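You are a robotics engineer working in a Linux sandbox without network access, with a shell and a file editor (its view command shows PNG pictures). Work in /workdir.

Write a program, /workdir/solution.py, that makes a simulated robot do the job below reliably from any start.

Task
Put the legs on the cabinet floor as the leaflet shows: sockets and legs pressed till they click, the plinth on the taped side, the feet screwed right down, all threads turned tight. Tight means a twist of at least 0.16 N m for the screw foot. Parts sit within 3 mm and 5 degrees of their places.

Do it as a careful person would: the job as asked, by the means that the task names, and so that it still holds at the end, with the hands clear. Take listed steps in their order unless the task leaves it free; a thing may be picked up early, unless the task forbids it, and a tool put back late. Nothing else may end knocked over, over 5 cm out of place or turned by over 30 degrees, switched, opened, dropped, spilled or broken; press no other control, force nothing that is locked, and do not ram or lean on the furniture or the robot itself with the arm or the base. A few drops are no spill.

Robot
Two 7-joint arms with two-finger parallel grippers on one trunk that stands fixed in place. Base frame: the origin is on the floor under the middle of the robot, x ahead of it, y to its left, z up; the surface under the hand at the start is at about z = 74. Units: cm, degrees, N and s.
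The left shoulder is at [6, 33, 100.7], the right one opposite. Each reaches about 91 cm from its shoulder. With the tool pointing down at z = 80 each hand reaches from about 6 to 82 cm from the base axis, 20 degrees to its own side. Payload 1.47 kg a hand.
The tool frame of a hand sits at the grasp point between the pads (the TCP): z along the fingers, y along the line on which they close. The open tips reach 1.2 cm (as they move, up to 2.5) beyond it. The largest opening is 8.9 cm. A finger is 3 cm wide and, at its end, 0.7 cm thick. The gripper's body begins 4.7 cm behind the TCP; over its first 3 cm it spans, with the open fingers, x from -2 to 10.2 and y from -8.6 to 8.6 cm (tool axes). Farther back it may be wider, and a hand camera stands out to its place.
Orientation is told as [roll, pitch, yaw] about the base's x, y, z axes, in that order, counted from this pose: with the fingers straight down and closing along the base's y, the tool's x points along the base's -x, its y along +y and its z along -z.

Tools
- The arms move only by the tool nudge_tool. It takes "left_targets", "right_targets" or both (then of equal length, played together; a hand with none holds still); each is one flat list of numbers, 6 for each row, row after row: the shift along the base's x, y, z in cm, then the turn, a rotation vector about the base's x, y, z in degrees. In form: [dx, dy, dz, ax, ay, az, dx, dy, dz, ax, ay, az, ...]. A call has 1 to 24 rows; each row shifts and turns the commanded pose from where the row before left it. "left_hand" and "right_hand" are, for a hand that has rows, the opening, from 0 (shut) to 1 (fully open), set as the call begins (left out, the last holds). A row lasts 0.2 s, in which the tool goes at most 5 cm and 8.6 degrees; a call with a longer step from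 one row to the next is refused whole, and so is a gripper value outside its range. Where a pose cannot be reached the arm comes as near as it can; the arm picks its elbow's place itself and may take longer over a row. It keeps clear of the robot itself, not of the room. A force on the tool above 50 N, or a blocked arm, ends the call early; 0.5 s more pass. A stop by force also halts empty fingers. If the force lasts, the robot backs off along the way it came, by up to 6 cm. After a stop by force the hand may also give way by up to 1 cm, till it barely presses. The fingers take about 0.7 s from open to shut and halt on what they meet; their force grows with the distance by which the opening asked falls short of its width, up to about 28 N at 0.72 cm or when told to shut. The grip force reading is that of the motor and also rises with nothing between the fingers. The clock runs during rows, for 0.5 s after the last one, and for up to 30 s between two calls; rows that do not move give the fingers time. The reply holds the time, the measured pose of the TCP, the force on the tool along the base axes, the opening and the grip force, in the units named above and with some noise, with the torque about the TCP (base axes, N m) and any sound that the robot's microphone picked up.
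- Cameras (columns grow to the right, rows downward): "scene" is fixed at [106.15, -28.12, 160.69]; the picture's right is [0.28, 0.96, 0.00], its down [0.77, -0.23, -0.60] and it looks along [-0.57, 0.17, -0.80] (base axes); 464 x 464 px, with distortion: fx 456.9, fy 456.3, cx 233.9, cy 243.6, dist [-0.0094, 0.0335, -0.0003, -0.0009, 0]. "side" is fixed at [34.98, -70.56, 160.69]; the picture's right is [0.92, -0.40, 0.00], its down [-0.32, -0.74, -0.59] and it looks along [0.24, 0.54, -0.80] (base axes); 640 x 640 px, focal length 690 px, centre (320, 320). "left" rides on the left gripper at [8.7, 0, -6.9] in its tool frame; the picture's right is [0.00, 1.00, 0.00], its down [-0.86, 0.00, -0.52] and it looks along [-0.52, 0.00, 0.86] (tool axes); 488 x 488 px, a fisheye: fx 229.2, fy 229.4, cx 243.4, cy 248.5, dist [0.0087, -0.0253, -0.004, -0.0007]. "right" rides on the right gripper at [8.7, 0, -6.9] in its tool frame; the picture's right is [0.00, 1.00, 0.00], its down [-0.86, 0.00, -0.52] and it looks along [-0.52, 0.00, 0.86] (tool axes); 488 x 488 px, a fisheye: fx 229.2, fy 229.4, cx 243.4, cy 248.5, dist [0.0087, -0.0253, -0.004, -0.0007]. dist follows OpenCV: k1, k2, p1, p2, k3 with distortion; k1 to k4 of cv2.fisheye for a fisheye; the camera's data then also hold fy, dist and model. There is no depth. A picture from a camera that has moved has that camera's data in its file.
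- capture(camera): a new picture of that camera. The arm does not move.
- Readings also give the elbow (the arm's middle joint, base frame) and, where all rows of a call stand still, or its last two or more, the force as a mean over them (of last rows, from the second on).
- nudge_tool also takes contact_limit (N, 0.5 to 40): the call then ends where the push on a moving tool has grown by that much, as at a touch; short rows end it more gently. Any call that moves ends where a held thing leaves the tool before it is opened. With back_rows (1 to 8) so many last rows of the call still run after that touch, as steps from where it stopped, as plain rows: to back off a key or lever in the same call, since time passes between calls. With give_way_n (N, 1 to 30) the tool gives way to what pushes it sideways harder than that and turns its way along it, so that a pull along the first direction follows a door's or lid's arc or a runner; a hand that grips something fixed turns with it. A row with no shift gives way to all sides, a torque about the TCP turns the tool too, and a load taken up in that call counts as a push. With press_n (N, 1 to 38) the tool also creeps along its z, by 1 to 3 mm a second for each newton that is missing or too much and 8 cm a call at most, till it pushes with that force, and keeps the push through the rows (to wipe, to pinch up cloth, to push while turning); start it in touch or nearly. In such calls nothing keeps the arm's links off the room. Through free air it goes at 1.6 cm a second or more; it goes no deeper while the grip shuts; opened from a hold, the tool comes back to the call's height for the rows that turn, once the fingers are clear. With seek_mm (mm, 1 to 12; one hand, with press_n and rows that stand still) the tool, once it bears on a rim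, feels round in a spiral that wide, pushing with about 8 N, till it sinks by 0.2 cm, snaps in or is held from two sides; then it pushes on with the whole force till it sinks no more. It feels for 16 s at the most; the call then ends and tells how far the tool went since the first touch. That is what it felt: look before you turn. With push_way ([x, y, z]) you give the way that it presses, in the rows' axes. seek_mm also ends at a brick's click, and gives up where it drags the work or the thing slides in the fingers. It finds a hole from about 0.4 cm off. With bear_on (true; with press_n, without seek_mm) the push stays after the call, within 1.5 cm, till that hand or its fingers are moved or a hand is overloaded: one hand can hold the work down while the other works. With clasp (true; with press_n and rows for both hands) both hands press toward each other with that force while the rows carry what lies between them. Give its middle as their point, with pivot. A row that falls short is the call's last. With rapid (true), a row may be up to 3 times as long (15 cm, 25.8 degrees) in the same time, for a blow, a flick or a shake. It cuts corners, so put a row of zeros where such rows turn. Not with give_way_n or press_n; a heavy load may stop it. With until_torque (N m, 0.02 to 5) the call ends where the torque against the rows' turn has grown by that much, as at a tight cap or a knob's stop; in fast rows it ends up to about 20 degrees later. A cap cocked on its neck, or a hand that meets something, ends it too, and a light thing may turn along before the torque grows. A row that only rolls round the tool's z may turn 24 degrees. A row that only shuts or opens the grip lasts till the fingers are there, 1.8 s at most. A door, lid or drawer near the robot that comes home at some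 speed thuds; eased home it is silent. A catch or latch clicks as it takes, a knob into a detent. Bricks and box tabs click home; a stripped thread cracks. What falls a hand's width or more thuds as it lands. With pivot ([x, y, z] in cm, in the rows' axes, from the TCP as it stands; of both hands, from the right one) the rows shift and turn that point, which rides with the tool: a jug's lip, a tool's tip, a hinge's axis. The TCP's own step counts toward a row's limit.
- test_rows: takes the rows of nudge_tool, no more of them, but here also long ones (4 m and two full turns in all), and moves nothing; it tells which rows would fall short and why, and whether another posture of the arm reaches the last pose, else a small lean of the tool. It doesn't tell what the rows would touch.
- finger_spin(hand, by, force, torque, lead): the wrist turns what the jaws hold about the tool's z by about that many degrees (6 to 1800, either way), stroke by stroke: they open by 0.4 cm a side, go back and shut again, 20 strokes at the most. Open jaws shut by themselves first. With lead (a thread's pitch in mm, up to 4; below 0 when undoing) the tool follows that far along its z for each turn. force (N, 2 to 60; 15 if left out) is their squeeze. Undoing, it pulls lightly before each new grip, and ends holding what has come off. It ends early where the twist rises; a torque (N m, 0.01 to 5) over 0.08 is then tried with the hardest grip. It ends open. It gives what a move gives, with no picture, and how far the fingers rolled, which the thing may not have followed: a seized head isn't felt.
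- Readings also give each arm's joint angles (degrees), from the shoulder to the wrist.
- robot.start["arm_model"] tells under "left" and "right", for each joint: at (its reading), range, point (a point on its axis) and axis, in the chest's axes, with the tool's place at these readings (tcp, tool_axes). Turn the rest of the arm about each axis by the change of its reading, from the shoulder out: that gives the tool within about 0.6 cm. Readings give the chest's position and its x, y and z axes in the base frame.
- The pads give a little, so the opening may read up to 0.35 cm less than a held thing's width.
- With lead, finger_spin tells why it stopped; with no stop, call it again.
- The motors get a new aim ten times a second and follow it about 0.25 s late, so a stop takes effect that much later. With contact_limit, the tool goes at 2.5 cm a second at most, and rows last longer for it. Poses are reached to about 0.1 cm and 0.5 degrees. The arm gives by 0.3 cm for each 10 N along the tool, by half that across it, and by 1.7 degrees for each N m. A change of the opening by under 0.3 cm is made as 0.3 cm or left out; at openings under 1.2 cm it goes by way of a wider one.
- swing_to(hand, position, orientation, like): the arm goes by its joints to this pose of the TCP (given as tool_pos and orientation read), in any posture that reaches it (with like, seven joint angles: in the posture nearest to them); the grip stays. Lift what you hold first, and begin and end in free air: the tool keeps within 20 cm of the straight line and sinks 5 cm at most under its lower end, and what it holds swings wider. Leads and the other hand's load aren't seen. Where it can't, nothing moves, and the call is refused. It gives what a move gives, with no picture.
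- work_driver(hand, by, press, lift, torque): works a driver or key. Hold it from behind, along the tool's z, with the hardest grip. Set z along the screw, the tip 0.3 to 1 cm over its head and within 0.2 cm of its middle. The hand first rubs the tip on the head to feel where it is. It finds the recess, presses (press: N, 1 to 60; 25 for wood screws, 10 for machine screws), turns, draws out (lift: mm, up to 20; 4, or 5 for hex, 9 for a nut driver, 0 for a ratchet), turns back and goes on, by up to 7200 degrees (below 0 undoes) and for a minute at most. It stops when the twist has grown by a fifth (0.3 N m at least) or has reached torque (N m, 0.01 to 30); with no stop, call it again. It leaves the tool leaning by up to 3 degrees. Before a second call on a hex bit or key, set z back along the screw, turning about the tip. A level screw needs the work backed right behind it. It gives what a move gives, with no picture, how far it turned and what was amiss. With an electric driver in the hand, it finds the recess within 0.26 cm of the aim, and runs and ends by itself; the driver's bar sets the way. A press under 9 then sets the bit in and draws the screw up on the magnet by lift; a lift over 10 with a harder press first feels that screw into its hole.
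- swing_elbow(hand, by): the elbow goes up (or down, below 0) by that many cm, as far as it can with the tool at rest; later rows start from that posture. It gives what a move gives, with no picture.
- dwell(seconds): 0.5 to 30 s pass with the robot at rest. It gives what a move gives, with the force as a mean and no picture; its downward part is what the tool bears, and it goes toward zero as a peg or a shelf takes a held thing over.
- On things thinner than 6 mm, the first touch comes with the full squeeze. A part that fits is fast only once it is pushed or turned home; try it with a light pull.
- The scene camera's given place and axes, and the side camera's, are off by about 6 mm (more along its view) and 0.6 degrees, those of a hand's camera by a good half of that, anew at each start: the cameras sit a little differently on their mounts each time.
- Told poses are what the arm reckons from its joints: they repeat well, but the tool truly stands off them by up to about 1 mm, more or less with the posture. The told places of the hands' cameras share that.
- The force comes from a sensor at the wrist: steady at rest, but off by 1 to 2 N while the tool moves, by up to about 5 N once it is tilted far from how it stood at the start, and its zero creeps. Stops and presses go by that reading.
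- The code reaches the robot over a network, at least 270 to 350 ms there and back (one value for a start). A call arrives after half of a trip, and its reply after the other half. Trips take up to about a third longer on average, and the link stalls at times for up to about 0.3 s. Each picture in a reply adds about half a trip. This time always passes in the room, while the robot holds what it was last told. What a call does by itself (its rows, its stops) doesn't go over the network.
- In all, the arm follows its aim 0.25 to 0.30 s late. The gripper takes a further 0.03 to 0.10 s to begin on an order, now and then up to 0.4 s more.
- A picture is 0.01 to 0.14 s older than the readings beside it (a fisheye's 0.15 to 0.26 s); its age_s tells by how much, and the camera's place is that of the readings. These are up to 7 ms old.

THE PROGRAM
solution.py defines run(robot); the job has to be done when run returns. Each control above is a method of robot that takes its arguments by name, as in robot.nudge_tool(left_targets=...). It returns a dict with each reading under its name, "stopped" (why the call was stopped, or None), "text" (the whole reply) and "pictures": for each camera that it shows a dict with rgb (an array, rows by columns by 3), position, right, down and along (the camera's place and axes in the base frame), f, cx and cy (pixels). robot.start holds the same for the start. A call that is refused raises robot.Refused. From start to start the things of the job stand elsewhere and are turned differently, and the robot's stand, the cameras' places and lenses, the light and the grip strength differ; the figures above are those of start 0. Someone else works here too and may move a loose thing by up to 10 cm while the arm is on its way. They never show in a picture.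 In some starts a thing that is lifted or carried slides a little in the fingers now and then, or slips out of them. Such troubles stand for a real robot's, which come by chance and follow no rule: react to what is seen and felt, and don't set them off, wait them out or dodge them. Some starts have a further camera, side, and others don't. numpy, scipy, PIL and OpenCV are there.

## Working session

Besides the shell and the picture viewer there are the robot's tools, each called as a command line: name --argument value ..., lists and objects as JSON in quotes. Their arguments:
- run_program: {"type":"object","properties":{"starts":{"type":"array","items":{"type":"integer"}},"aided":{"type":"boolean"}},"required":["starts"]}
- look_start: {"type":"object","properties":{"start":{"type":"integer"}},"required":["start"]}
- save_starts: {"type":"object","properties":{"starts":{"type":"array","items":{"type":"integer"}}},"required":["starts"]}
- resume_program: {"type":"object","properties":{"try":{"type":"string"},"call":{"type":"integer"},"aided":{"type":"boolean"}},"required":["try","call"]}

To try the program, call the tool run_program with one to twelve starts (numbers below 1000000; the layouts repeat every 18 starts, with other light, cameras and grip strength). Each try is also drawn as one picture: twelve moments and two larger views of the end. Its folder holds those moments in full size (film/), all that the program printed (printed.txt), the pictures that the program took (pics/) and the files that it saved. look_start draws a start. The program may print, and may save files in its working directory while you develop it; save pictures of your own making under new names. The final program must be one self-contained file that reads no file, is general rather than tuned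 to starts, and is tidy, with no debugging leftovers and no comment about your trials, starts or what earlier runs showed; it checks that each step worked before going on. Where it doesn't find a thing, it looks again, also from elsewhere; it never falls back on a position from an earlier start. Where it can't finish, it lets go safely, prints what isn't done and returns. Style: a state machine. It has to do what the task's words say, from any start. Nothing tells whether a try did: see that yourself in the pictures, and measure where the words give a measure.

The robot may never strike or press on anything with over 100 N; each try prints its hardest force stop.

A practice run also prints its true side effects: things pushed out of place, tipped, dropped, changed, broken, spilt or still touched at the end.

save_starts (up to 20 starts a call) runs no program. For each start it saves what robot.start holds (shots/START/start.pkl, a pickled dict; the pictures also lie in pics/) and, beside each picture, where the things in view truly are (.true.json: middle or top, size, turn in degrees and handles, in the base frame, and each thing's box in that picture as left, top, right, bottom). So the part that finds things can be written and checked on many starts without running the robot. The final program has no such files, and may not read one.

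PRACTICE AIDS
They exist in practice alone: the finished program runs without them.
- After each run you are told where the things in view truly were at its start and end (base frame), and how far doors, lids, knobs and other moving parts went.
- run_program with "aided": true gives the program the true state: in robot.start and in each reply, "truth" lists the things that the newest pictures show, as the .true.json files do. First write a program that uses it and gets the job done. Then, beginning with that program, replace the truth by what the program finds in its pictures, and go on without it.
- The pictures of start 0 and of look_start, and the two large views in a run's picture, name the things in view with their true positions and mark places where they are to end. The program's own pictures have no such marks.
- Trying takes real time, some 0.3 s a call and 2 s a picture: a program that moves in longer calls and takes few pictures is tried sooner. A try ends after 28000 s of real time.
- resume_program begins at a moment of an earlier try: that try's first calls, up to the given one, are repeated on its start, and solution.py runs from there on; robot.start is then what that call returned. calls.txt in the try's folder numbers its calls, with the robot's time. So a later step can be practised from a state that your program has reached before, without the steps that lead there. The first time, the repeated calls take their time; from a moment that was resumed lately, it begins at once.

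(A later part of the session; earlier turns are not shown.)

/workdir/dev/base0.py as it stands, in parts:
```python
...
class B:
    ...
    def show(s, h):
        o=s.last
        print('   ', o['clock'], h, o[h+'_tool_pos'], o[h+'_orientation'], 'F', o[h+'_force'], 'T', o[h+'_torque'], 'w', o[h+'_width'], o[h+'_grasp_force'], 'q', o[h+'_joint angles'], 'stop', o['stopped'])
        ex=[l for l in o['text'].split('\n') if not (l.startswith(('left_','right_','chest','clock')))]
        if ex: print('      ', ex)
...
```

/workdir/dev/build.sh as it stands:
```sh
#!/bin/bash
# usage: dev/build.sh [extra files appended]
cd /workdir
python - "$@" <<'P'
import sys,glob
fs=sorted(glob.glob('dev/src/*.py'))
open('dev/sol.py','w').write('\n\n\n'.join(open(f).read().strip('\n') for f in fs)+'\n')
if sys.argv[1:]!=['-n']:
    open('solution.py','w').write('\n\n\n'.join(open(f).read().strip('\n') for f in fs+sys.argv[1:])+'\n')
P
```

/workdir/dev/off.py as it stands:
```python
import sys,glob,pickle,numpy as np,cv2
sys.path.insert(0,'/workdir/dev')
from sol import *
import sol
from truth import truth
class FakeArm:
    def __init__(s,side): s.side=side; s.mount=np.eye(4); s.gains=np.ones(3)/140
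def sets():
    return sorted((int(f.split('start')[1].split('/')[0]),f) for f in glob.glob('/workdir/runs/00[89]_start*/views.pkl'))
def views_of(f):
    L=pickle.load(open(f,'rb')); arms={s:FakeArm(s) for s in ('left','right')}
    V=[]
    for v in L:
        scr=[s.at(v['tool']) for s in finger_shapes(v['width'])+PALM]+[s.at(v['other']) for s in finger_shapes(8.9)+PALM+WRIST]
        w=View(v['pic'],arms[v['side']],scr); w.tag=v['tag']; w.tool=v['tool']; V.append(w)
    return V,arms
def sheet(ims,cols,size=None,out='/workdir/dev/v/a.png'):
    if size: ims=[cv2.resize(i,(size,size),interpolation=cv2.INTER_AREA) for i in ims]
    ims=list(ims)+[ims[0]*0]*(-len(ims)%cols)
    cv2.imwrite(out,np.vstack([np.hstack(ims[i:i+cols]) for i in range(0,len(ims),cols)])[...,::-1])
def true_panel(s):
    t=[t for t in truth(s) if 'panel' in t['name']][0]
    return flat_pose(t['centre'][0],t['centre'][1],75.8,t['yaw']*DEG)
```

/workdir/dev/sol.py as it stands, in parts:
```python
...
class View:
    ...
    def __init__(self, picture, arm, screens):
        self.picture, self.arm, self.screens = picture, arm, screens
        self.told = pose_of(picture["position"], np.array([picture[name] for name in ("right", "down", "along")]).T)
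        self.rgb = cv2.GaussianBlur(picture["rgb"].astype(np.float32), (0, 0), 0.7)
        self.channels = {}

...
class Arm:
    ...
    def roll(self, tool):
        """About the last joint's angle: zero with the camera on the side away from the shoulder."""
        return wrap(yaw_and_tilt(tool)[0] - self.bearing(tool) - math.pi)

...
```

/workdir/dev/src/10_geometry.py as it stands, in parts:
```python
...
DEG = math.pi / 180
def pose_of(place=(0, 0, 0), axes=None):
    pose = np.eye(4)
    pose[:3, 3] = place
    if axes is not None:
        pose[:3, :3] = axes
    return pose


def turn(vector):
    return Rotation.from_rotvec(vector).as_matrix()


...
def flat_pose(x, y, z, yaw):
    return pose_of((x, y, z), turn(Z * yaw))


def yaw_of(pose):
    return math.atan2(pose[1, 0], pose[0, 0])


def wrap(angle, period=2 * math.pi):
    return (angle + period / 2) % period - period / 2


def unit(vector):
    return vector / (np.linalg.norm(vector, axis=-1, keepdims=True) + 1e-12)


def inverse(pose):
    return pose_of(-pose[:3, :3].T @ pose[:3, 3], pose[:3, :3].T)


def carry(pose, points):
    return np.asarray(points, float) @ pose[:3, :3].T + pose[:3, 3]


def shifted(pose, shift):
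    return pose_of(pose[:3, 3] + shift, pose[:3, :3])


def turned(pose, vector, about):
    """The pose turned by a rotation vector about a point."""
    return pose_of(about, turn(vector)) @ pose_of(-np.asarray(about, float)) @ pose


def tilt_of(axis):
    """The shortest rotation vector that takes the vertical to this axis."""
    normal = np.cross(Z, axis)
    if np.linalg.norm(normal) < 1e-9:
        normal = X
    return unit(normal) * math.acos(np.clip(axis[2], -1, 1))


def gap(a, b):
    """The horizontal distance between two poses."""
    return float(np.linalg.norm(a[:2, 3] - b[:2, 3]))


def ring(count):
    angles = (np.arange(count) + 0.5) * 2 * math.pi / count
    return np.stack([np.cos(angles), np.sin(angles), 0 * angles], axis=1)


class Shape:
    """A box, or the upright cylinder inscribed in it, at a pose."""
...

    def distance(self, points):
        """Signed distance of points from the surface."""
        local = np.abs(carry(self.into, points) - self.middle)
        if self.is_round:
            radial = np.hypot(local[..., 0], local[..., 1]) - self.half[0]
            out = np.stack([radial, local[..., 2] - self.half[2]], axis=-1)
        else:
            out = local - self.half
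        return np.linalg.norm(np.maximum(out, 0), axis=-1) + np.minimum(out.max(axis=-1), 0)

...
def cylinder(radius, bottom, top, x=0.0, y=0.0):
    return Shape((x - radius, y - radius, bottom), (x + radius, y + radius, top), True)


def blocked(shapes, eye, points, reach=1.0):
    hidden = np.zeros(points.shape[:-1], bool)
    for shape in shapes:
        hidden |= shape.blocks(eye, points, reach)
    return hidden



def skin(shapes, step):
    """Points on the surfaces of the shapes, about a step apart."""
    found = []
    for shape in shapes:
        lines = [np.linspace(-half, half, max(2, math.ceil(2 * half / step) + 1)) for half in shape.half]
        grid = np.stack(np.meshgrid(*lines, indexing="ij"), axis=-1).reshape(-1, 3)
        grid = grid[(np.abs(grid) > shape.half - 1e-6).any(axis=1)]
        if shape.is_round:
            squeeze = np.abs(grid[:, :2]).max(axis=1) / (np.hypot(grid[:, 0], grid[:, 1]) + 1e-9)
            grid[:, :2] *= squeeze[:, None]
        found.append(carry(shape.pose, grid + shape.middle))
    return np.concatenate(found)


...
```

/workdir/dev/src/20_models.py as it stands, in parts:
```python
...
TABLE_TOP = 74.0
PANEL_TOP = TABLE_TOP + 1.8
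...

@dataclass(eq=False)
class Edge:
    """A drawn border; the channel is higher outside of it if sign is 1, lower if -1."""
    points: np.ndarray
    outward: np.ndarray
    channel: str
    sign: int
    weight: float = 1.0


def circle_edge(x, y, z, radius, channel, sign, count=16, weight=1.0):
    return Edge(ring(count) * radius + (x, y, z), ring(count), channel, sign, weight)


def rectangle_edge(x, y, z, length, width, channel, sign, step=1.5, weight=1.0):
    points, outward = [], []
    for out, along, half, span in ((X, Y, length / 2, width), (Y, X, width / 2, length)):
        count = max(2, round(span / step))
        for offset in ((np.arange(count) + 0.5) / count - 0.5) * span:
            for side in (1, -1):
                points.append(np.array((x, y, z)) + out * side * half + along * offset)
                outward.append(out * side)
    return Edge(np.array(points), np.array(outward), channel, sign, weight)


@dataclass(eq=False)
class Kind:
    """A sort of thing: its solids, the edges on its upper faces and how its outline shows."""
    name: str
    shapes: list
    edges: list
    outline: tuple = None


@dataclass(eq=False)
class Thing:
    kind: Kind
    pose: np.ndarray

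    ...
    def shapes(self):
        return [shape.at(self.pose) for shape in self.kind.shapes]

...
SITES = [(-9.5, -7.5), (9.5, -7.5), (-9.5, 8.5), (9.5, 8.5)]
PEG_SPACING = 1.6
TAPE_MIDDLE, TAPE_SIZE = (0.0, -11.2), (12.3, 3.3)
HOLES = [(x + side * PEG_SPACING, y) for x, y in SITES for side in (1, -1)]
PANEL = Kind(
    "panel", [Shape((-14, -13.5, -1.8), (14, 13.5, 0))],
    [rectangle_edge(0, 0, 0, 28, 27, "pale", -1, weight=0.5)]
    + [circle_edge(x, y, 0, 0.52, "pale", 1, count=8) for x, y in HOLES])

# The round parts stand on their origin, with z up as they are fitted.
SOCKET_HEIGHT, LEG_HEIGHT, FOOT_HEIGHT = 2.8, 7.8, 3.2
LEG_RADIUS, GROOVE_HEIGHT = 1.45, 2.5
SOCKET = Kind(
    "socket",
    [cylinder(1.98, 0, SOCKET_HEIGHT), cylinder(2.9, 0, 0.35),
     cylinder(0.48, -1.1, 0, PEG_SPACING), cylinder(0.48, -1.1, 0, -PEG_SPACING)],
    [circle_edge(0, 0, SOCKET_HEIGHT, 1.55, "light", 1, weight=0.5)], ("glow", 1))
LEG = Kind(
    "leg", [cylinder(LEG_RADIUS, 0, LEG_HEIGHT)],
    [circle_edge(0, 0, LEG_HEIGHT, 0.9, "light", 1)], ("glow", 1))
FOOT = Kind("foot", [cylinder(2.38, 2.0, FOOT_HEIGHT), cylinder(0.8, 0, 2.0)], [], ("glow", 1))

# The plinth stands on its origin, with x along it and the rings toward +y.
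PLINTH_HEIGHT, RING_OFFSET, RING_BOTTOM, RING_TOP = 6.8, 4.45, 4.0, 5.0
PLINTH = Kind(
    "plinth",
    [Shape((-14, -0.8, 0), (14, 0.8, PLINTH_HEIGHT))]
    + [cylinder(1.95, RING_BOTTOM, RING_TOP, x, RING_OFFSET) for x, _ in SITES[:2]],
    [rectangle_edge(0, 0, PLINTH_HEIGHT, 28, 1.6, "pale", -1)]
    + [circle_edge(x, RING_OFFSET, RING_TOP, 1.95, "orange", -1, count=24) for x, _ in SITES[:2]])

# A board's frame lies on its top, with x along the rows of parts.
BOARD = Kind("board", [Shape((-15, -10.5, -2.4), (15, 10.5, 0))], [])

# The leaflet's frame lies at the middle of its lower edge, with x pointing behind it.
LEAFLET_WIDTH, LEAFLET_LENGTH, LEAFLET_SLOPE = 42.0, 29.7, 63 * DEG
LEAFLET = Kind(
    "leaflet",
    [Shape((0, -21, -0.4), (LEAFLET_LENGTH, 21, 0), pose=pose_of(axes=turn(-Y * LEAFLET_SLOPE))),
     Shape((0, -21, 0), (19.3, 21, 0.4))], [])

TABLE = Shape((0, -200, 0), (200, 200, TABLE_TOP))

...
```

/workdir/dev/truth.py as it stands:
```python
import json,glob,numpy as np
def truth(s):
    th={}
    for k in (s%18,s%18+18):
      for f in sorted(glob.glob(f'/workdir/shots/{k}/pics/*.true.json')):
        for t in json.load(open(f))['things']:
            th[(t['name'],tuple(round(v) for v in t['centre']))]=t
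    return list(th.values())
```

View /workdir/dev/v/a.png

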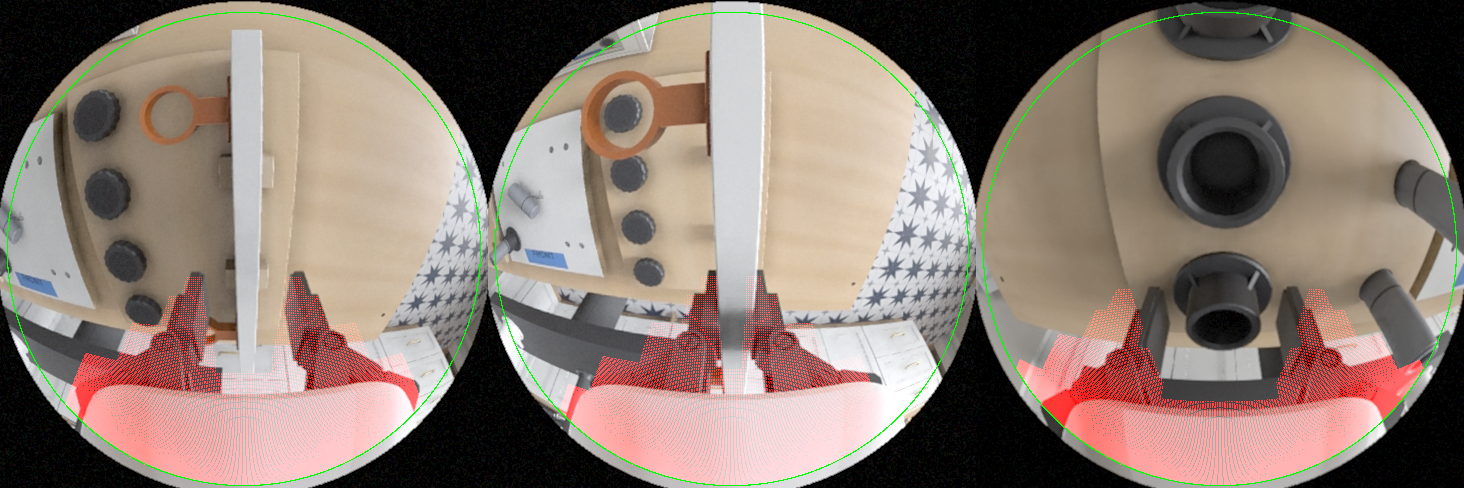

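```bash
cd /workdir && python - <<'E'
import re
p='dev/src/20_models.py'
s=open(p).read()
a=s.index('@dataclass(eq=False)\nclass Edge'); b=s.index('@dataclass(eq=False)\nclass Thing')
s=s[:a]+'''@dataclass(eq=False)
class Edge:
    """Points of a border.  The look is a colour channel and 1 if that is higher outside, else -1."""
    points: np.ndarray
    along: np.ndarray
    outward: np.ndarray
    look: tuple

    def only(self, keep):
        return Edge(self.points[keep], self.along[keep], self.outward[keep], self.look)


DARK, DIM, PALE, HOLE, ORANGE = ("glow", 1), ("light", 1), ("pale", -1), ("pale", 1), ("orange", -1)


def circle_edge(middle, radius, look, count=16):
    return Edge(ring(count) * radius + middle, np.cross(Z, ring(count)), ring(count), look)


def rectangle_edge(middle, length, width, look, step=1.5):
    rows = []
    for out, along, half, span in ((X, Y, length / 2, width), (Y, X, width / 2, length)):
        count = max(2, round(span / step))
        rows += [(middle + out * side * half + along * span * ((index + 0.5) / count - 0.5), along, out * side)
                 for index in range(count) for side in (1, -1)]
    return Edge(*map(np.array, zip(*rows)), look)


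@dataclass(eq=False)
class Kind:
    """A sort of thing: its solids, the look of their outlines and the edges on its upper faces."""
    name: str
    shapes: list
    looks: list
    edges: list


'''+s[b:]
a=s.index('PANEL = Kind('); b=s.index('TABLE = Shape')
s=s[:a]+'''PANEL = Kind(
    "panel", [Shape((-14, -13.5, -1.8), (14, 13.5, 0))], [],
    [rectangle_edge((0, 0, 0), 28, 27, PALE)] + [circle_edge((x, y, 0), 0.52, HOLE, 10) for x, y in HOLES])

# The round parts stand on their origin, with z up as they are fitted.
SOCKET_HEIGHT, LEG_HEIGHT, FOOT_HEIGHT = 2.8, 7.8, 3.2
LEG_RADIUS, GROOVE_HEIGHT = 1.45, 2.5
SOCKET = Kind(
    "socket",
    [cylinder(1.98, 0, SOCKET_HEIGHT), cylinder(2.9, 0, 0.35),
     cylinder(0.48, -1.1, 0, PEG_SPACING), cylinder(0.48, -1.1, 0, -PEG_SPACING)],
    [DARK] * 4, [circle_edge((0, 0, SOCKET_HEIGHT), 1.55, DIM)])
LEG = Kind("leg", [cylinder(LEG_RADIUS, 0, LEG_HEIGHT)], [DARK], [circle_edge((0, 0, LEG_HEIGHT), 0.9, DIM)])
FOOT = Kind("foot", [cylinder(2.38, 2.0, FOOT_HEIGHT), cylinder(0.8, 0, 2.0)], [DARK] * 2, [])

# The plinth stands on its origin, with x along it and the rings toward +y.
PLINTH_HEIGHT, RING_OFFSET, RING_BOTTOM, RING_TOP = 6.8, 4.45, 4.0, 5.0
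PLINTH = Kind(
    "plinth",
    [Shape((-14, -0.8, 0), (14, 0.8, PLINTH_HEIGHT))]
    + [cylinder(1.95, RING_BOTTOM, RING_TOP, x, RING_OFFSET) for x, _ in SITES[:2]]
    + [Shape((x - 0.8, 0.8, RING_BOTTOM), (x + 0.8, RING_OFFSET - 1.7, RING_TOP)) for x, _ in SITES[:2]],
    [PALE, ORANGE, ORANGE], [])

# A board's frame lies on its top, with x along the rows of parts.
BOARD = Kind("board", [Shape((-15, -10.5, -2.4), (15, 10.5, 0))], [], [])

# The leaflet's frame lies at the middle of its lower edge, with x pointing behind it.
LEAFLET_LENGTH, LEAFLET_SLOPE = 29.7, 63 * DEG
LEAFLET = Kind(
    "leaflet",
    [Shape((0, -21, -0.4), (LEAFLET_LENGTH, 21, 0), pose=pose_of(axes=turn(-Y * LEAFLET_SLOPE))),
     Shape((0, -21, 0), (19.3, 21, 0.4))], [PALE, PALE], [])

'''+s[b:]
open(p,'w').write(s)
p='dev/src/10_geometry.py'
s=open(p).read()
s=s.replace('''    def distance(self, points):''','''    def grown(self, margin):
        return Shape(self.low - margin, self.high + margin, self.is_round, self.pose)

    def distance(self, points):''')
s=s.replace("hidden\ndef skin","hidden\n\n\ndef skin").replace("return hidden\n\ndef skin","return hidden\n\n\ndef skin")
open(p,'w').write(s)
E
cat > dev/src/30_camera.py <<'E'
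# --------------------------------------------------------------------------
# Pictures, and fitting a thing's edges to them
# --------------------------------------------------------------------------

WOOD = np.array([1.22, 1.0, 0.77])
CHANNELS = {"light": (0.33, 0.34, 0.33), "warm": (1, 0, -1), "glow": (1.32, 0, -0.79),
            "pale": (-1.2, 0, 1.9), "orange": (1.6, -1.95, 0)}


def ramp(values, low, high):
    return np.clip((values - low) / (high - low), 0, 1)


def flat_grid(xs, ys, z):
    xs, ys = np.meshgrid(xs, ys, indexing="ij")
    return np.stack([xs, ys, np.full_like(xs, z)], axis=-1)


class Camera:
    """What has been learnt about a hand's camera: its true place on its mount and its colour cast."""

    def __init__(self):
        self.mount = np.eye(4)
        self.gains = None


class View:
    """A hand camera's picture, with its colours scaled so that the table reads as WOOD."""

    def __init__(self, picture, camera, screens):
        self.picture, self.camera = picture, camera
        self.told = pose_of(picture["position"], np.array([picture[name] for name in ("right", "down", "along")]).T)
        self.focus = np.array([picture["f"], picture.get("fy", picture["f"])])
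        self.centre = np.array([picture["cx"], picture["cy"]])
        self.rgb = cv2.GaussianBlur(picture["rgb"].astype(np.float32), (0, 0), 0.7)
        self.is_open = self.shows_none_of([shape.grown(0.15) for shape in screens])
        self.balance()
        self.channels = {name: self.rgb @ np.float32(mix) for name, mix in CHANNELS.items()}

    @property
    def pose(self):
        return self.told @ self.camera.mount

    @property
    def eye(self):
        return self.pose[:3, 3]

    def spread(self, angle):
        """How far from the picture's centre a ray at this angle lands, in focal lengths."""
        bends = self.picture.get("dist", (0, 0))
        if self.picture.get("model") == "fisheye":
            return angle * np.polyval(np.r_[bends[::-1], 1], angle ** 2)
        slope = np.tan(angle)
        return slope * (1 + bends[0] * slope ** 2 + bends[1] * slope ** 4)

    def project(self, points):
        local = carry(inverse(self.pose), points)
        radius = np.hypot(local[..., 0], local[..., 1]) + 1e-9
        spread = self.spread(np.minimum(np.arctan2(radius, local[..., 2]), 1.3))
        return self.centre + self.focus * local[..., :2] * (spread / radius)[..., None]

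    def shows_none_of(self, shapes):
        """A mask of the pixels within the lens's circle whose rays miss all these shapes."""
        height, width = self.rgb.shape[:2]
        slopes = (flat_grid(np.arange(1.0, width, 3), np.arange(1.0, height, 3), 0)[..., :2] - self.centre) / self.focus
        spread = np.linalg.norm(slopes, axis=-1, keepdims=True)
        angles = np.linspace(0, 1.3, 131)
        angle = np.interp(spread, self.spread(angles), angles)
        rays = carry(self.pose, np.concatenate([unit(slopes) * np.sin(angle), np.cos(angle)], axis=-1))
        mask = (spread[..., 0] * self.focus[0] < 0.48 * width) & ~blocked(shapes, self.eye, rays, np.inf)
        mask = np.kron(mask.T, np.ones((3, 3), bool))
        mask = np.pad(mask, (0, 3))[:height, :width]
        mask[[0, -1]] = mask[:, [0, -1]] = False
        return mask

    def balance(self):
        camera = self.camera
        pixels = self.project(flat_grid(np.arange(42.0, 90), np.arange(-60.0, 45), TABLE_TOP))
        colours = self.pick(self.rgb, pixels[self.pick(self.is_open, pixels)]) + 1
        if camera.gains is None:
            warmth = np.log(colours[:, 0] / colours[:, 2])
            camera.gains = WOOD / np.median(colours[warmth > np.percentile(warmth, 45)], axis=0)
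        colours = colours * camera.gains
        is_wood = np.abs(np.log(colours[:, 0] / colours[:, 2] * WOOD[2] / WOOD[0])) < 0.12
        if is_wood.sum() > 100:
            camera.gains = camera.gains / np.median(colours[is_wood, 1])
        self.rgb *= np.float32(camera.gains)

    @staticmethod
    def pick(image, pixels):
        columns, rows = np.moveaxis(pixels.round().astype(int), -1, 0)
        return image[rows.clip(0, image.shape[0] - 1), columns.clip(0, image.shape[1] - 1)]

    def read(self, name, pixels):
        return ndimage.map_coordinates(self.channels[name], [pixels[..., 1], pixels[..., 0]], order=1, mode="nearest")

    def sees(self, points, shapes=()):
        return self.pick(self.is_open, self.project(points)) & ~blocked(shapes, self.eye, points, 0.99)

    @cached_property
    def warmth(self):
        return self.channels["warm"] / (self.channels["light"] + 0.1)

    @cached_property
    def greyness(self):
        """How much each pixel looks like the grey and black plastic of the small parts."""
        return (ramp(self.warmth, 0.26, 0.14) * ramp(self.warmth, -0.6, -0.45)
                * ramp(self.channels["light"], 1.3, 1.0))

    @cached_property
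    def whiteness(self):
        """From 1 on white or taped faces to -1 on wood; 0 where it is too dark to tell."""
        return (2 * ramp(self.warmth, 0.28, 0.14) - 1) * ramp(self.channels["light"], 0.3, 0.6)


def mean_over(views, images, points, masks=None, doubt=0.2):
    """The mean of the views' images at the points, drawn toward zero where few views show them."""
    total, count = np.zeros(points.shape[:-1]), np.full(points.shape[:-1], doubt)
    for view, image, mask in zip(views, images, masks or [view.is_open for view in views]):
        pixels = view.project(points)
        weight = view.pick(mask, pixels) * (25 / np.maximum(np.linalg.norm(points - view.eye, axis=-1), 25)) ** 2
        total += weight * view.pick(image, pixels)
        count += weight
    return total / count


def creases(shape, eye):
    """Points and directions of the lines on a shape that may form its outline."""
    half = shape.half
    if shape.is_round:
        count = int(np.clip(10 * half[0], 8, 24))
        rim = ring(count)
        points, along = [rim * half[0] + Z * half[2] * side for side in (1, -1)], [np.cross(Z, rim)] * 2
        start = carry(shape.into, eye) - shape.middle
        away, steps = math.hypot(start[0], start[1]), round(half[2] * 3)
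        for side in (1, -1) if away > half[0] and steps else ():
            angle = math.atan2(start[1], start[0]) + side * math.acos(half[0] / away)
            heights = ((np.arange(steps) + 0.5) / steps * 2 - 1) * half[2]
            points.append(turn(Z * angle) @ X * half[0] + heights[:, None] * Z)
            along.append(np.tile(Z, (steps, 1)))
    else:
        points, along = [], []
        for axis, way in enumerate((X, Y, Z)):
            steps = max(1, round(half[axis] * 1.3))
            line = ((np.arange(steps) + 0.5) / steps * 2 - 1)[:, None] * way * half
            for corner in ((0, 1, 1), (0, 1, -1), (0, -1, 1), (0, -1, -1)):
                points.append(line + np.roll(corner, axis) * half)
                along.append(np.tile(way, (steps, 1)))
    return carry(shape.pose, np.concatenate(points) + shape.middle), np.concatenate(along) @ shape.pose[:3, :3].T


def edges_in_view(thing, view, others):
    """The parts of a thing's outline and of the edges on it that the view should show."""
    kind, eye = thing.kind, carry(inverse(thing.pose), view.eye)
    edges = [edge for edge in kind.edges if unit(eye - edge.points[0])[2] > 0.3]
    for shape, look in zip(kind.shapes, kind.looks):
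        points, along = creases(shape, eye)
        outward = unit(np.cross(along, points - eye))
        outward *= np.sign(((points - carry(shape.pose, shape.middle)) * outward).sum(axis=1))[:, None]
        edges.append(Edge(points, along, outward, look).only(
            ~blocked(kind.shapes, eye, points + 0.12 * outward, np.inf)))
    shown = [edge.only(view.sees(carry(thing.pose, edge.points + 0.2 * edge.outward), others)) for edge in edges]
    return [edge for edge in shown if len(edge.points)]


class Match:
    """Where one view shows steps of colour near a thing's edges."""

    def __init__(self, thing, view, edges, reach):
        self.thing, self.view = thing, view
        self.points, along, outward = (
            np.concatenate([getattr(edge, name) for edge in edges]) for name in ("points", "along", "outward"))
        pixels = self.pixels()
        self.normals = unit(view.project(carry(thing.pose, self.points + 0.05 * along)) - pixels)[:, ::-1] * (1, -1)
        beside = view.project(carry(thing.pose, self.points + 0.05 * outward)) - pixels
        self.normals *= np.sign((beside * self.normals).sum(axis=1))[:, None]
        self.scale = view.focus[0] / np.linalg.norm(carry(thing.pose, self.points) - view.eye, axis=1)
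        spans = np.clip(reach * self.scale, 2.0, 30)[:, None]
        offsets = np.arange(-math.ceil(spans.max()) - 1.5, math.ceil(spans.max()) + 1.6, 0.5)
        lines = pixels[:, None] + offsets[:, None] * self.normals[:, None]
        cuts = np.cumsum([len(edge.points) for edge in edges])[:-1]
        values = np.concatenate([view.read(edge.look[0], part) * edge.look[1]
                                 for edge, part in zip(edges, np.split(lines, cuts))])
        steps = values[:, 4:] - values[:, :-4]
        before, step, after, offsets = steps[:, :-2], steps[:, 1:-1], steps[:, 2:], offsets[3:-3]
        usable = (step >= before) & (step > after) & (np.abs(offsets) <= spans) & view.pick(view.is_open, lines[:, 3:-3])
        best = (np.arange(len(pixels)), np.argmax(usable * step * (1 - 0.6 * (offsets / spans) ** 2), axis=1))
        shift = (before - after)[best] / np.minimum((before + after - 2 * step)[best], -1e-6)
        self.found = pixels + (offsets[best[1]] + np.clip(shift, -1, 1) / 4)[:, None] * self.normals
        self.weights = usable[best] * ramp(step[best], 0.03, 0.12)

    def pixels(self):
        return self.view.project(carry(self.thing.pose, self.points))

    def misses(self):
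        return ((self.pixels() - self.found) * self.normals).sum(axis=1)


def matches_of(thing, views, others, reach):
    shown = [(view, edges_in_view(thing, view, others)) for view in views]
    return [Match(thing, view, edges, reach) for view, edges in shown if edges]


def agreement(thing, views, others=()):
    """The share of the thing's edges that the views show where they should be."""
    matches = matches_of(thing, views, others, 0.2)
    hits = sum((match.weights * ramp(np.abs(match.misses()) - 0.05 * match.scale, 1.6, 0.6)).sum() for match in matches)
    return hits / max(sum(len(match.points) for match in matches), 16)


def adjust(apply, slack, thing, views, others, reach):
    """Finds the values for apply, of about the size of slack, that lay the thing's edges on the views' edges."""
    values, free = np.zeros(len(slack)), np.flatnonzero(slack)
    for stage in (reach, reach * 0.6, reach * 0.35, min(reach * 0.2, 0.2), 0.12):
        matches = matches_of(thing, views, others, stage)
        if not matches:
            break

        def misses(trial):
            apply(trial)
            return np.concatenate([match.misses() for match in matches])

        weights = np.concatenate([match.weights for match in matches])
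        widths = np.maximum(np.concatenate([match.scale for match in matches]) * stage * 0.4, 0.7)
        now = misses(values)
        slopes = np.stack([(misses(values + slack * (np.arange(len(slack)) == index) * 0.01) - now) / 0.01
                           for index in free], axis=1)
        known, change = values[free] / slack[free], np.zeros(len(free))
        for _ in range(5):
            trust = weights / (1 + ((now + slopes @ change) / widths) ** 2) / (2 * widths) ** 2
            change = -np.linalg.solve(slopes.T @ (slopes * trust[:, None]) + np.eye(len(free)),
                                      slopes.T @ (trust * now) + known)
        values[free] += change * slack[free]
        apply(values)


def moved(pose, values, about, axes=np.eye(3)):
    return shifted(turned(pose, axes @ values[3:6], about), axes @ values[:3])


def fit(thing, views, others, slack, reach=1.0, axes=np.eye(3)):
    """Moves the thing onto its edges in the views, along and about the axes.  Gives the agreement."""
    start, middle = thing.pose, thing.middle

    def apply(values):
        thing.pose = moved(start, values, middle, axes)

    adjust(apply, np.array(slack, float), thing, views, others, reach)
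    return agreement(thing, views, others)


def calibrate(cameras, panel, views, others):
    """Finds how the cameras truly sit on their mounts, from views of the panel from all round."""
    start, middle = panel.pose, panel.middle

    def apply(values):
        panel.pose = moved(start, values, middle)
        for camera, own in zip(cameras, values[6:].reshape(-1, 6)):
            camera.mount = pose_of(own[:3], turn(own[3:]))

    slack = np.array([2, 2, 0.02, 0, 0, 0.1] + ([0.4] * 3 + [0.5 * DEG] * 3) * len(cameras))
    adjust(apply, slack, panel, views, others, 1.2)
E
cat > dev/src/40_finding.py <<'E'
# --------------------------------------------------------------------------
# Finding the things
# --------------------------------------------------------------------------

CELL = 0.5
AREA_X, AREA_Y = np.arange(26, 112, CELL), np.arange(-80, 70, CELL)
ON_SURFACE = (1.5, 1.5, 0, 0, 0, 0.2)


def peaks(scores, floor, spacing):
    """The indices of a map's local maxima, best first."""
    found = np.argwhere((scores == ndimage.maximum_filter(scores, round(2 * spacing / CELL) + 1)) & (scores > floor))
    kept = []
    for index in sorted(map(tuple, found), key=lambda index: -scores[index]):
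        if all(math.dist(index, other) * CELL > spacing for other in kept):
            kept.append(index)
    return kept


def find_panel(views, others=()):
    """The panel: a white rectangle with wood round it, turned as its blue tape tells."""
    white = mean_over(views, [view.whiteness for view in views], flat_grid(AREA_X, AREA_Y, PANEL_TOP))
    offsets = flat_grid(*[np.arange(-23, 23.1, CELL)] * 2, 0)
    yaws, scores = np.arange(0, 90, 4) * DEG, []
    for yaw in yaws:
        outside = np.abs(offsets @ turn(Z * yaw)).max(axis=-1) - 13.75
        inner, outer = np.abs(outside + 1.5) < 1.25, np.abs(outside - 1.5) < 1.25
        kernel = inner / inner.sum() - outer / outer.sum() + 0.5 * (outside < 0) / (outside < 0).sum()
        scores.append(cv2.filter2D(white, -1, kernel, borderType=cv2.BORDER_CONSTANT))
    tape = flat_grid(np.linspace(-0.45, 0.45, 15) * TAPE_SIZE[0], np.linspace(-0.4, 0.4, 7) * TAPE_SIZE[1], 0)
    blues = [ramp(view.warmth, -0.3, -0.5) for view in views]
    best, best_score = None, 0.45
    for i, j in peaks(np.max(scores, axis=0), 0.9, 6)[:3]:
        yaw = yaws[np.argmax([score[i, j] for score in scores])]
        poses = [flat_pose(AREA_X[i], AREA_Y[j], PANEL_TOP, yaw + quarter * 90 * DEG) for quarter in range(4)]
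        blue = [mean_over(views, blues, carry(pose, tape + (*TAPE_MIDDLE, 0))).mean() for pose in poses]
        panel = Thing(PANEL, poses[np.argmax(blue)])
        score = fit(panel, views, others, ON_SURFACE, 1.2)
        if max(blue) > 0.06 and score > best_score:
            best, best_score = panel, score
    return best
E
dev/build.sh -n; sed -i 's/^class FakeArm:/class FakeArm0:/; s/arms={s:FakeArm(s) for/arms={s:Camera() for/; s/w.tag=v/w.side=v["side"]; w.tag=v/' dev/off.py
cat >> dev/off.py <<'E'
def draw(v,things,others=(),z=1,box=None):
    im=(255*np.clip(v.rgb/2.0,0,1)**0.7).astype(np.uint8)
    im=cv2.resize(im,None,fx=z,fy=z,interpolation=cv2.INTER_CUBIC)
    for t in things:
        oth=[s for o in things if o is not t for s in o.shapes]+list(others)
        for m in matches_of(t,[v],oth,0.2):
            ok=m.weights*(np.abs(m.misses())<1.2)>0.5
            for p,k in zip(m.pixels(),ok): cv2.circle(im,tuple(int(round(x*16)) for x in (p+0.5)*z-0.5),16 if z>1 else 10,(0,255,0) if k else (255,0,0),-1,cv2.LINE_AA,4)
    return im
def pr(p): return '(%.2f %.2f %.2f yaw %.1f tilt %.1f)'%(*p[:3,3],yaw_of(p)/DEG,np.linalg.norm(tilt_of(p[:3,2]))/DEG)
E
cat > dev/t1.py <<'E'
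from off import *
import time
for s,f in sets():
    t=time.time(); V,cams=views_of(f); t1=time.time()
    P=find_panel(V[:2]); t2=time.time()
    cal=[v for v in V if v.tag!='zone']
    a0=agreement(P,cal)
    calibrate(list(cams.values()),P,cal,[])
    T=true_panel(s)
    print(s,'%.1f %.1f %.1f'%(t1-t,t2-t1,time.time()-t2),'agree %.2f %.2f'%(a0,agreement(P,cal)),'err',(P.pose[:3,3]-T[:3,3]).round(2),round(wrap(yaw_of(P.pose)-yaw_of(T))/DEG,1),[np.r_[c.mount[:3,3],Rotation.from_matrix(c.mount[:3,:3]).as_rotvec()/DEG].round(2).tolist() for c in cams.values()])
    e=[]
    for v in V:
        Q=Thing(PANEL,P.pose); a=fit(Q,[v],[],ON_SURFACE,0.5); e.append(gap(Q.pose,P.pose))
    print('    ',np.round(e,2))
E
cd dev && python t1.py
```

```text
2 1.7 0.1 0.1 agree 0.42 0.99 err [ 0.01 -0.03 -0.01] -0.2 [[0.12, 0.0, -0.05, -0.21, 0.09, 0.35], [-0.18, 0.2, -1.07, -0.1, -0.01, -0.12]]
     [0.08 0.09 0.06 0.07 0.09 0.03 0.11 0.24 0.23 0.12 0.01 0.03 0.05 0.06
 0.05 0.05 0.11 0.12]
4 1.8 0.1 0.1 agree 0.35 0.99 err [-0.12 -0.09 -0.  ] 0.1 [[0.26, 0.18, 0.33, -0.3, 0.17, -0.26], [-0.04, 0.05, -0.79, -0.22, 0.26, -0.03]]
     [0.07 0.03 0.03 0.03 0.05 0.03 0.04 0.08 0.06 0.05 0.02 0.05 0.01 0.05
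 0.04 0.04 0.02 0.01]
5 1.5 0.1 0.1 agree 0.39 0.99 err [-0.06  0.21 -0.  ] 0.6 [[0.01, -0.03, -0.6, -0.14, 0.3, -0.0], [0.43, -0.04, -0.81, -0.37, -0.05, 0.17]]
     [0.03 0.06 0.05 0.03 0.04 0.03 0.02 0.04 0.09 0.05 0.02 0.04 0.04 0.08
 0.1  0.24 0.12 0.31]
8 1.6 0.1 0.1 agree 0.48 0.99 err [-0.04  0.05 -0.01] 0.5 [[0.24, 0.43, -0.25, -0.05, -0.13, 0.17], [-0.21, -0.11, 0.16, -0.38, -0.04, 0.14]]
     [0.11 0.04 0.03 0.01 0.04 0.02 0.17 0.2  0.1  0.12 0.02 0.01 0.04 0.02
 0.09 0.06 0.05 0.07]
9 1.6 0.1 0.1 agree 0.49 0.99 err [ 0.01 -0.09  0.01] 0.2 [[0.09, -0.09, 0.62, 0.31, 0.18, -0.18], [-0.04, -0.28, 0.41, -0.28, -0.09, -0.58]]
     [0.09 0.04 0.06 0.04 0.1  0.05 0.12 0.11 0.15 0.13 0.03 0.07 0.06 0.11
 0.05 0.05 0.11 0.11]
10 1.7 0.1 0.1 agree 0.31 0.99 err [ 0.01 -0.08 -0.  ] 0.0 [[-0.1, 0.11, 0.11, 0.16, -0.21, 0.06], [-0.36, 0.16, 0.18, -0.26, -0.21, 0.18]]
     [0.12 0.05 0.02 0.02 0.01 0.03 0.04 0.1  0.06 0.06 0.01 0.01 0.04 0.03
 0.03 0.02 0.08 0.04]
11 1.7 0.1 0.1 agree 0.46 0.99 err [ 0.13  0.06 -0.01] -0.3 [[-0.04, 0.26, -0.4, -0.37, 0.14, -0.15], [-0.15, -0.2, 0.41, -0.09, 0.34, -0.21]]
     [0.04 0.05 0.02 0.05 0.03 0.05 0.14 0.19 0.11 0.08 0.04 0.03 0.05 0.04
 0.17 0.2  0.19 0.1 ]
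17 1.6 0.1 0.1 agree 0.50 0.99 err [-0.12 -0.   -0.01] -0.0 [[0.18, 0.12, 0.1, -0.21, -0.16, 0.22], [0.0, 0.22, -0.8, 0.15, 0.08, -0.06]]
     [0.07 0.03 0.03 0.05 0.04 0.04 0.13 0.14 0.12 0.13 0.01 0.01 0.06 0.05
 0.15 0.2  0.1  0.03]
32 1.7 0.1 0.1 agree 0.52 1.00 err [0.03 0.06 0.  ] 0.3 [[-0.09, -0.01, 0.2, -0.13, 0.38, -0.3], [-0.26, -0.07, 0.04, 0.31, 0.34, -0.09]]
     [0.02 0.04 0.03 0.03 0.02 0.01 0.09 0.07 0.02 0.05 0.03 0.01 0.02 0.01
 0.08 0.1  0.08 0.06]
49 1.6 0.1 0.1 agree 0.59 0.99 err [-0.   -0.02  0.  ] 0.2 [[0.09, 0.16, 0.4, -0.53, 0.33, -0.39], [-0.18, -0.12, 0.04, -0.07, 0.25, -0.27]]
     [0.05 0.03 0.07 0.07 0.06 0.07 0.39 0.36 0.06 0.16 0.04 0.05 0.09 0.13
 0.19 0.13 0.07 0.07]
```

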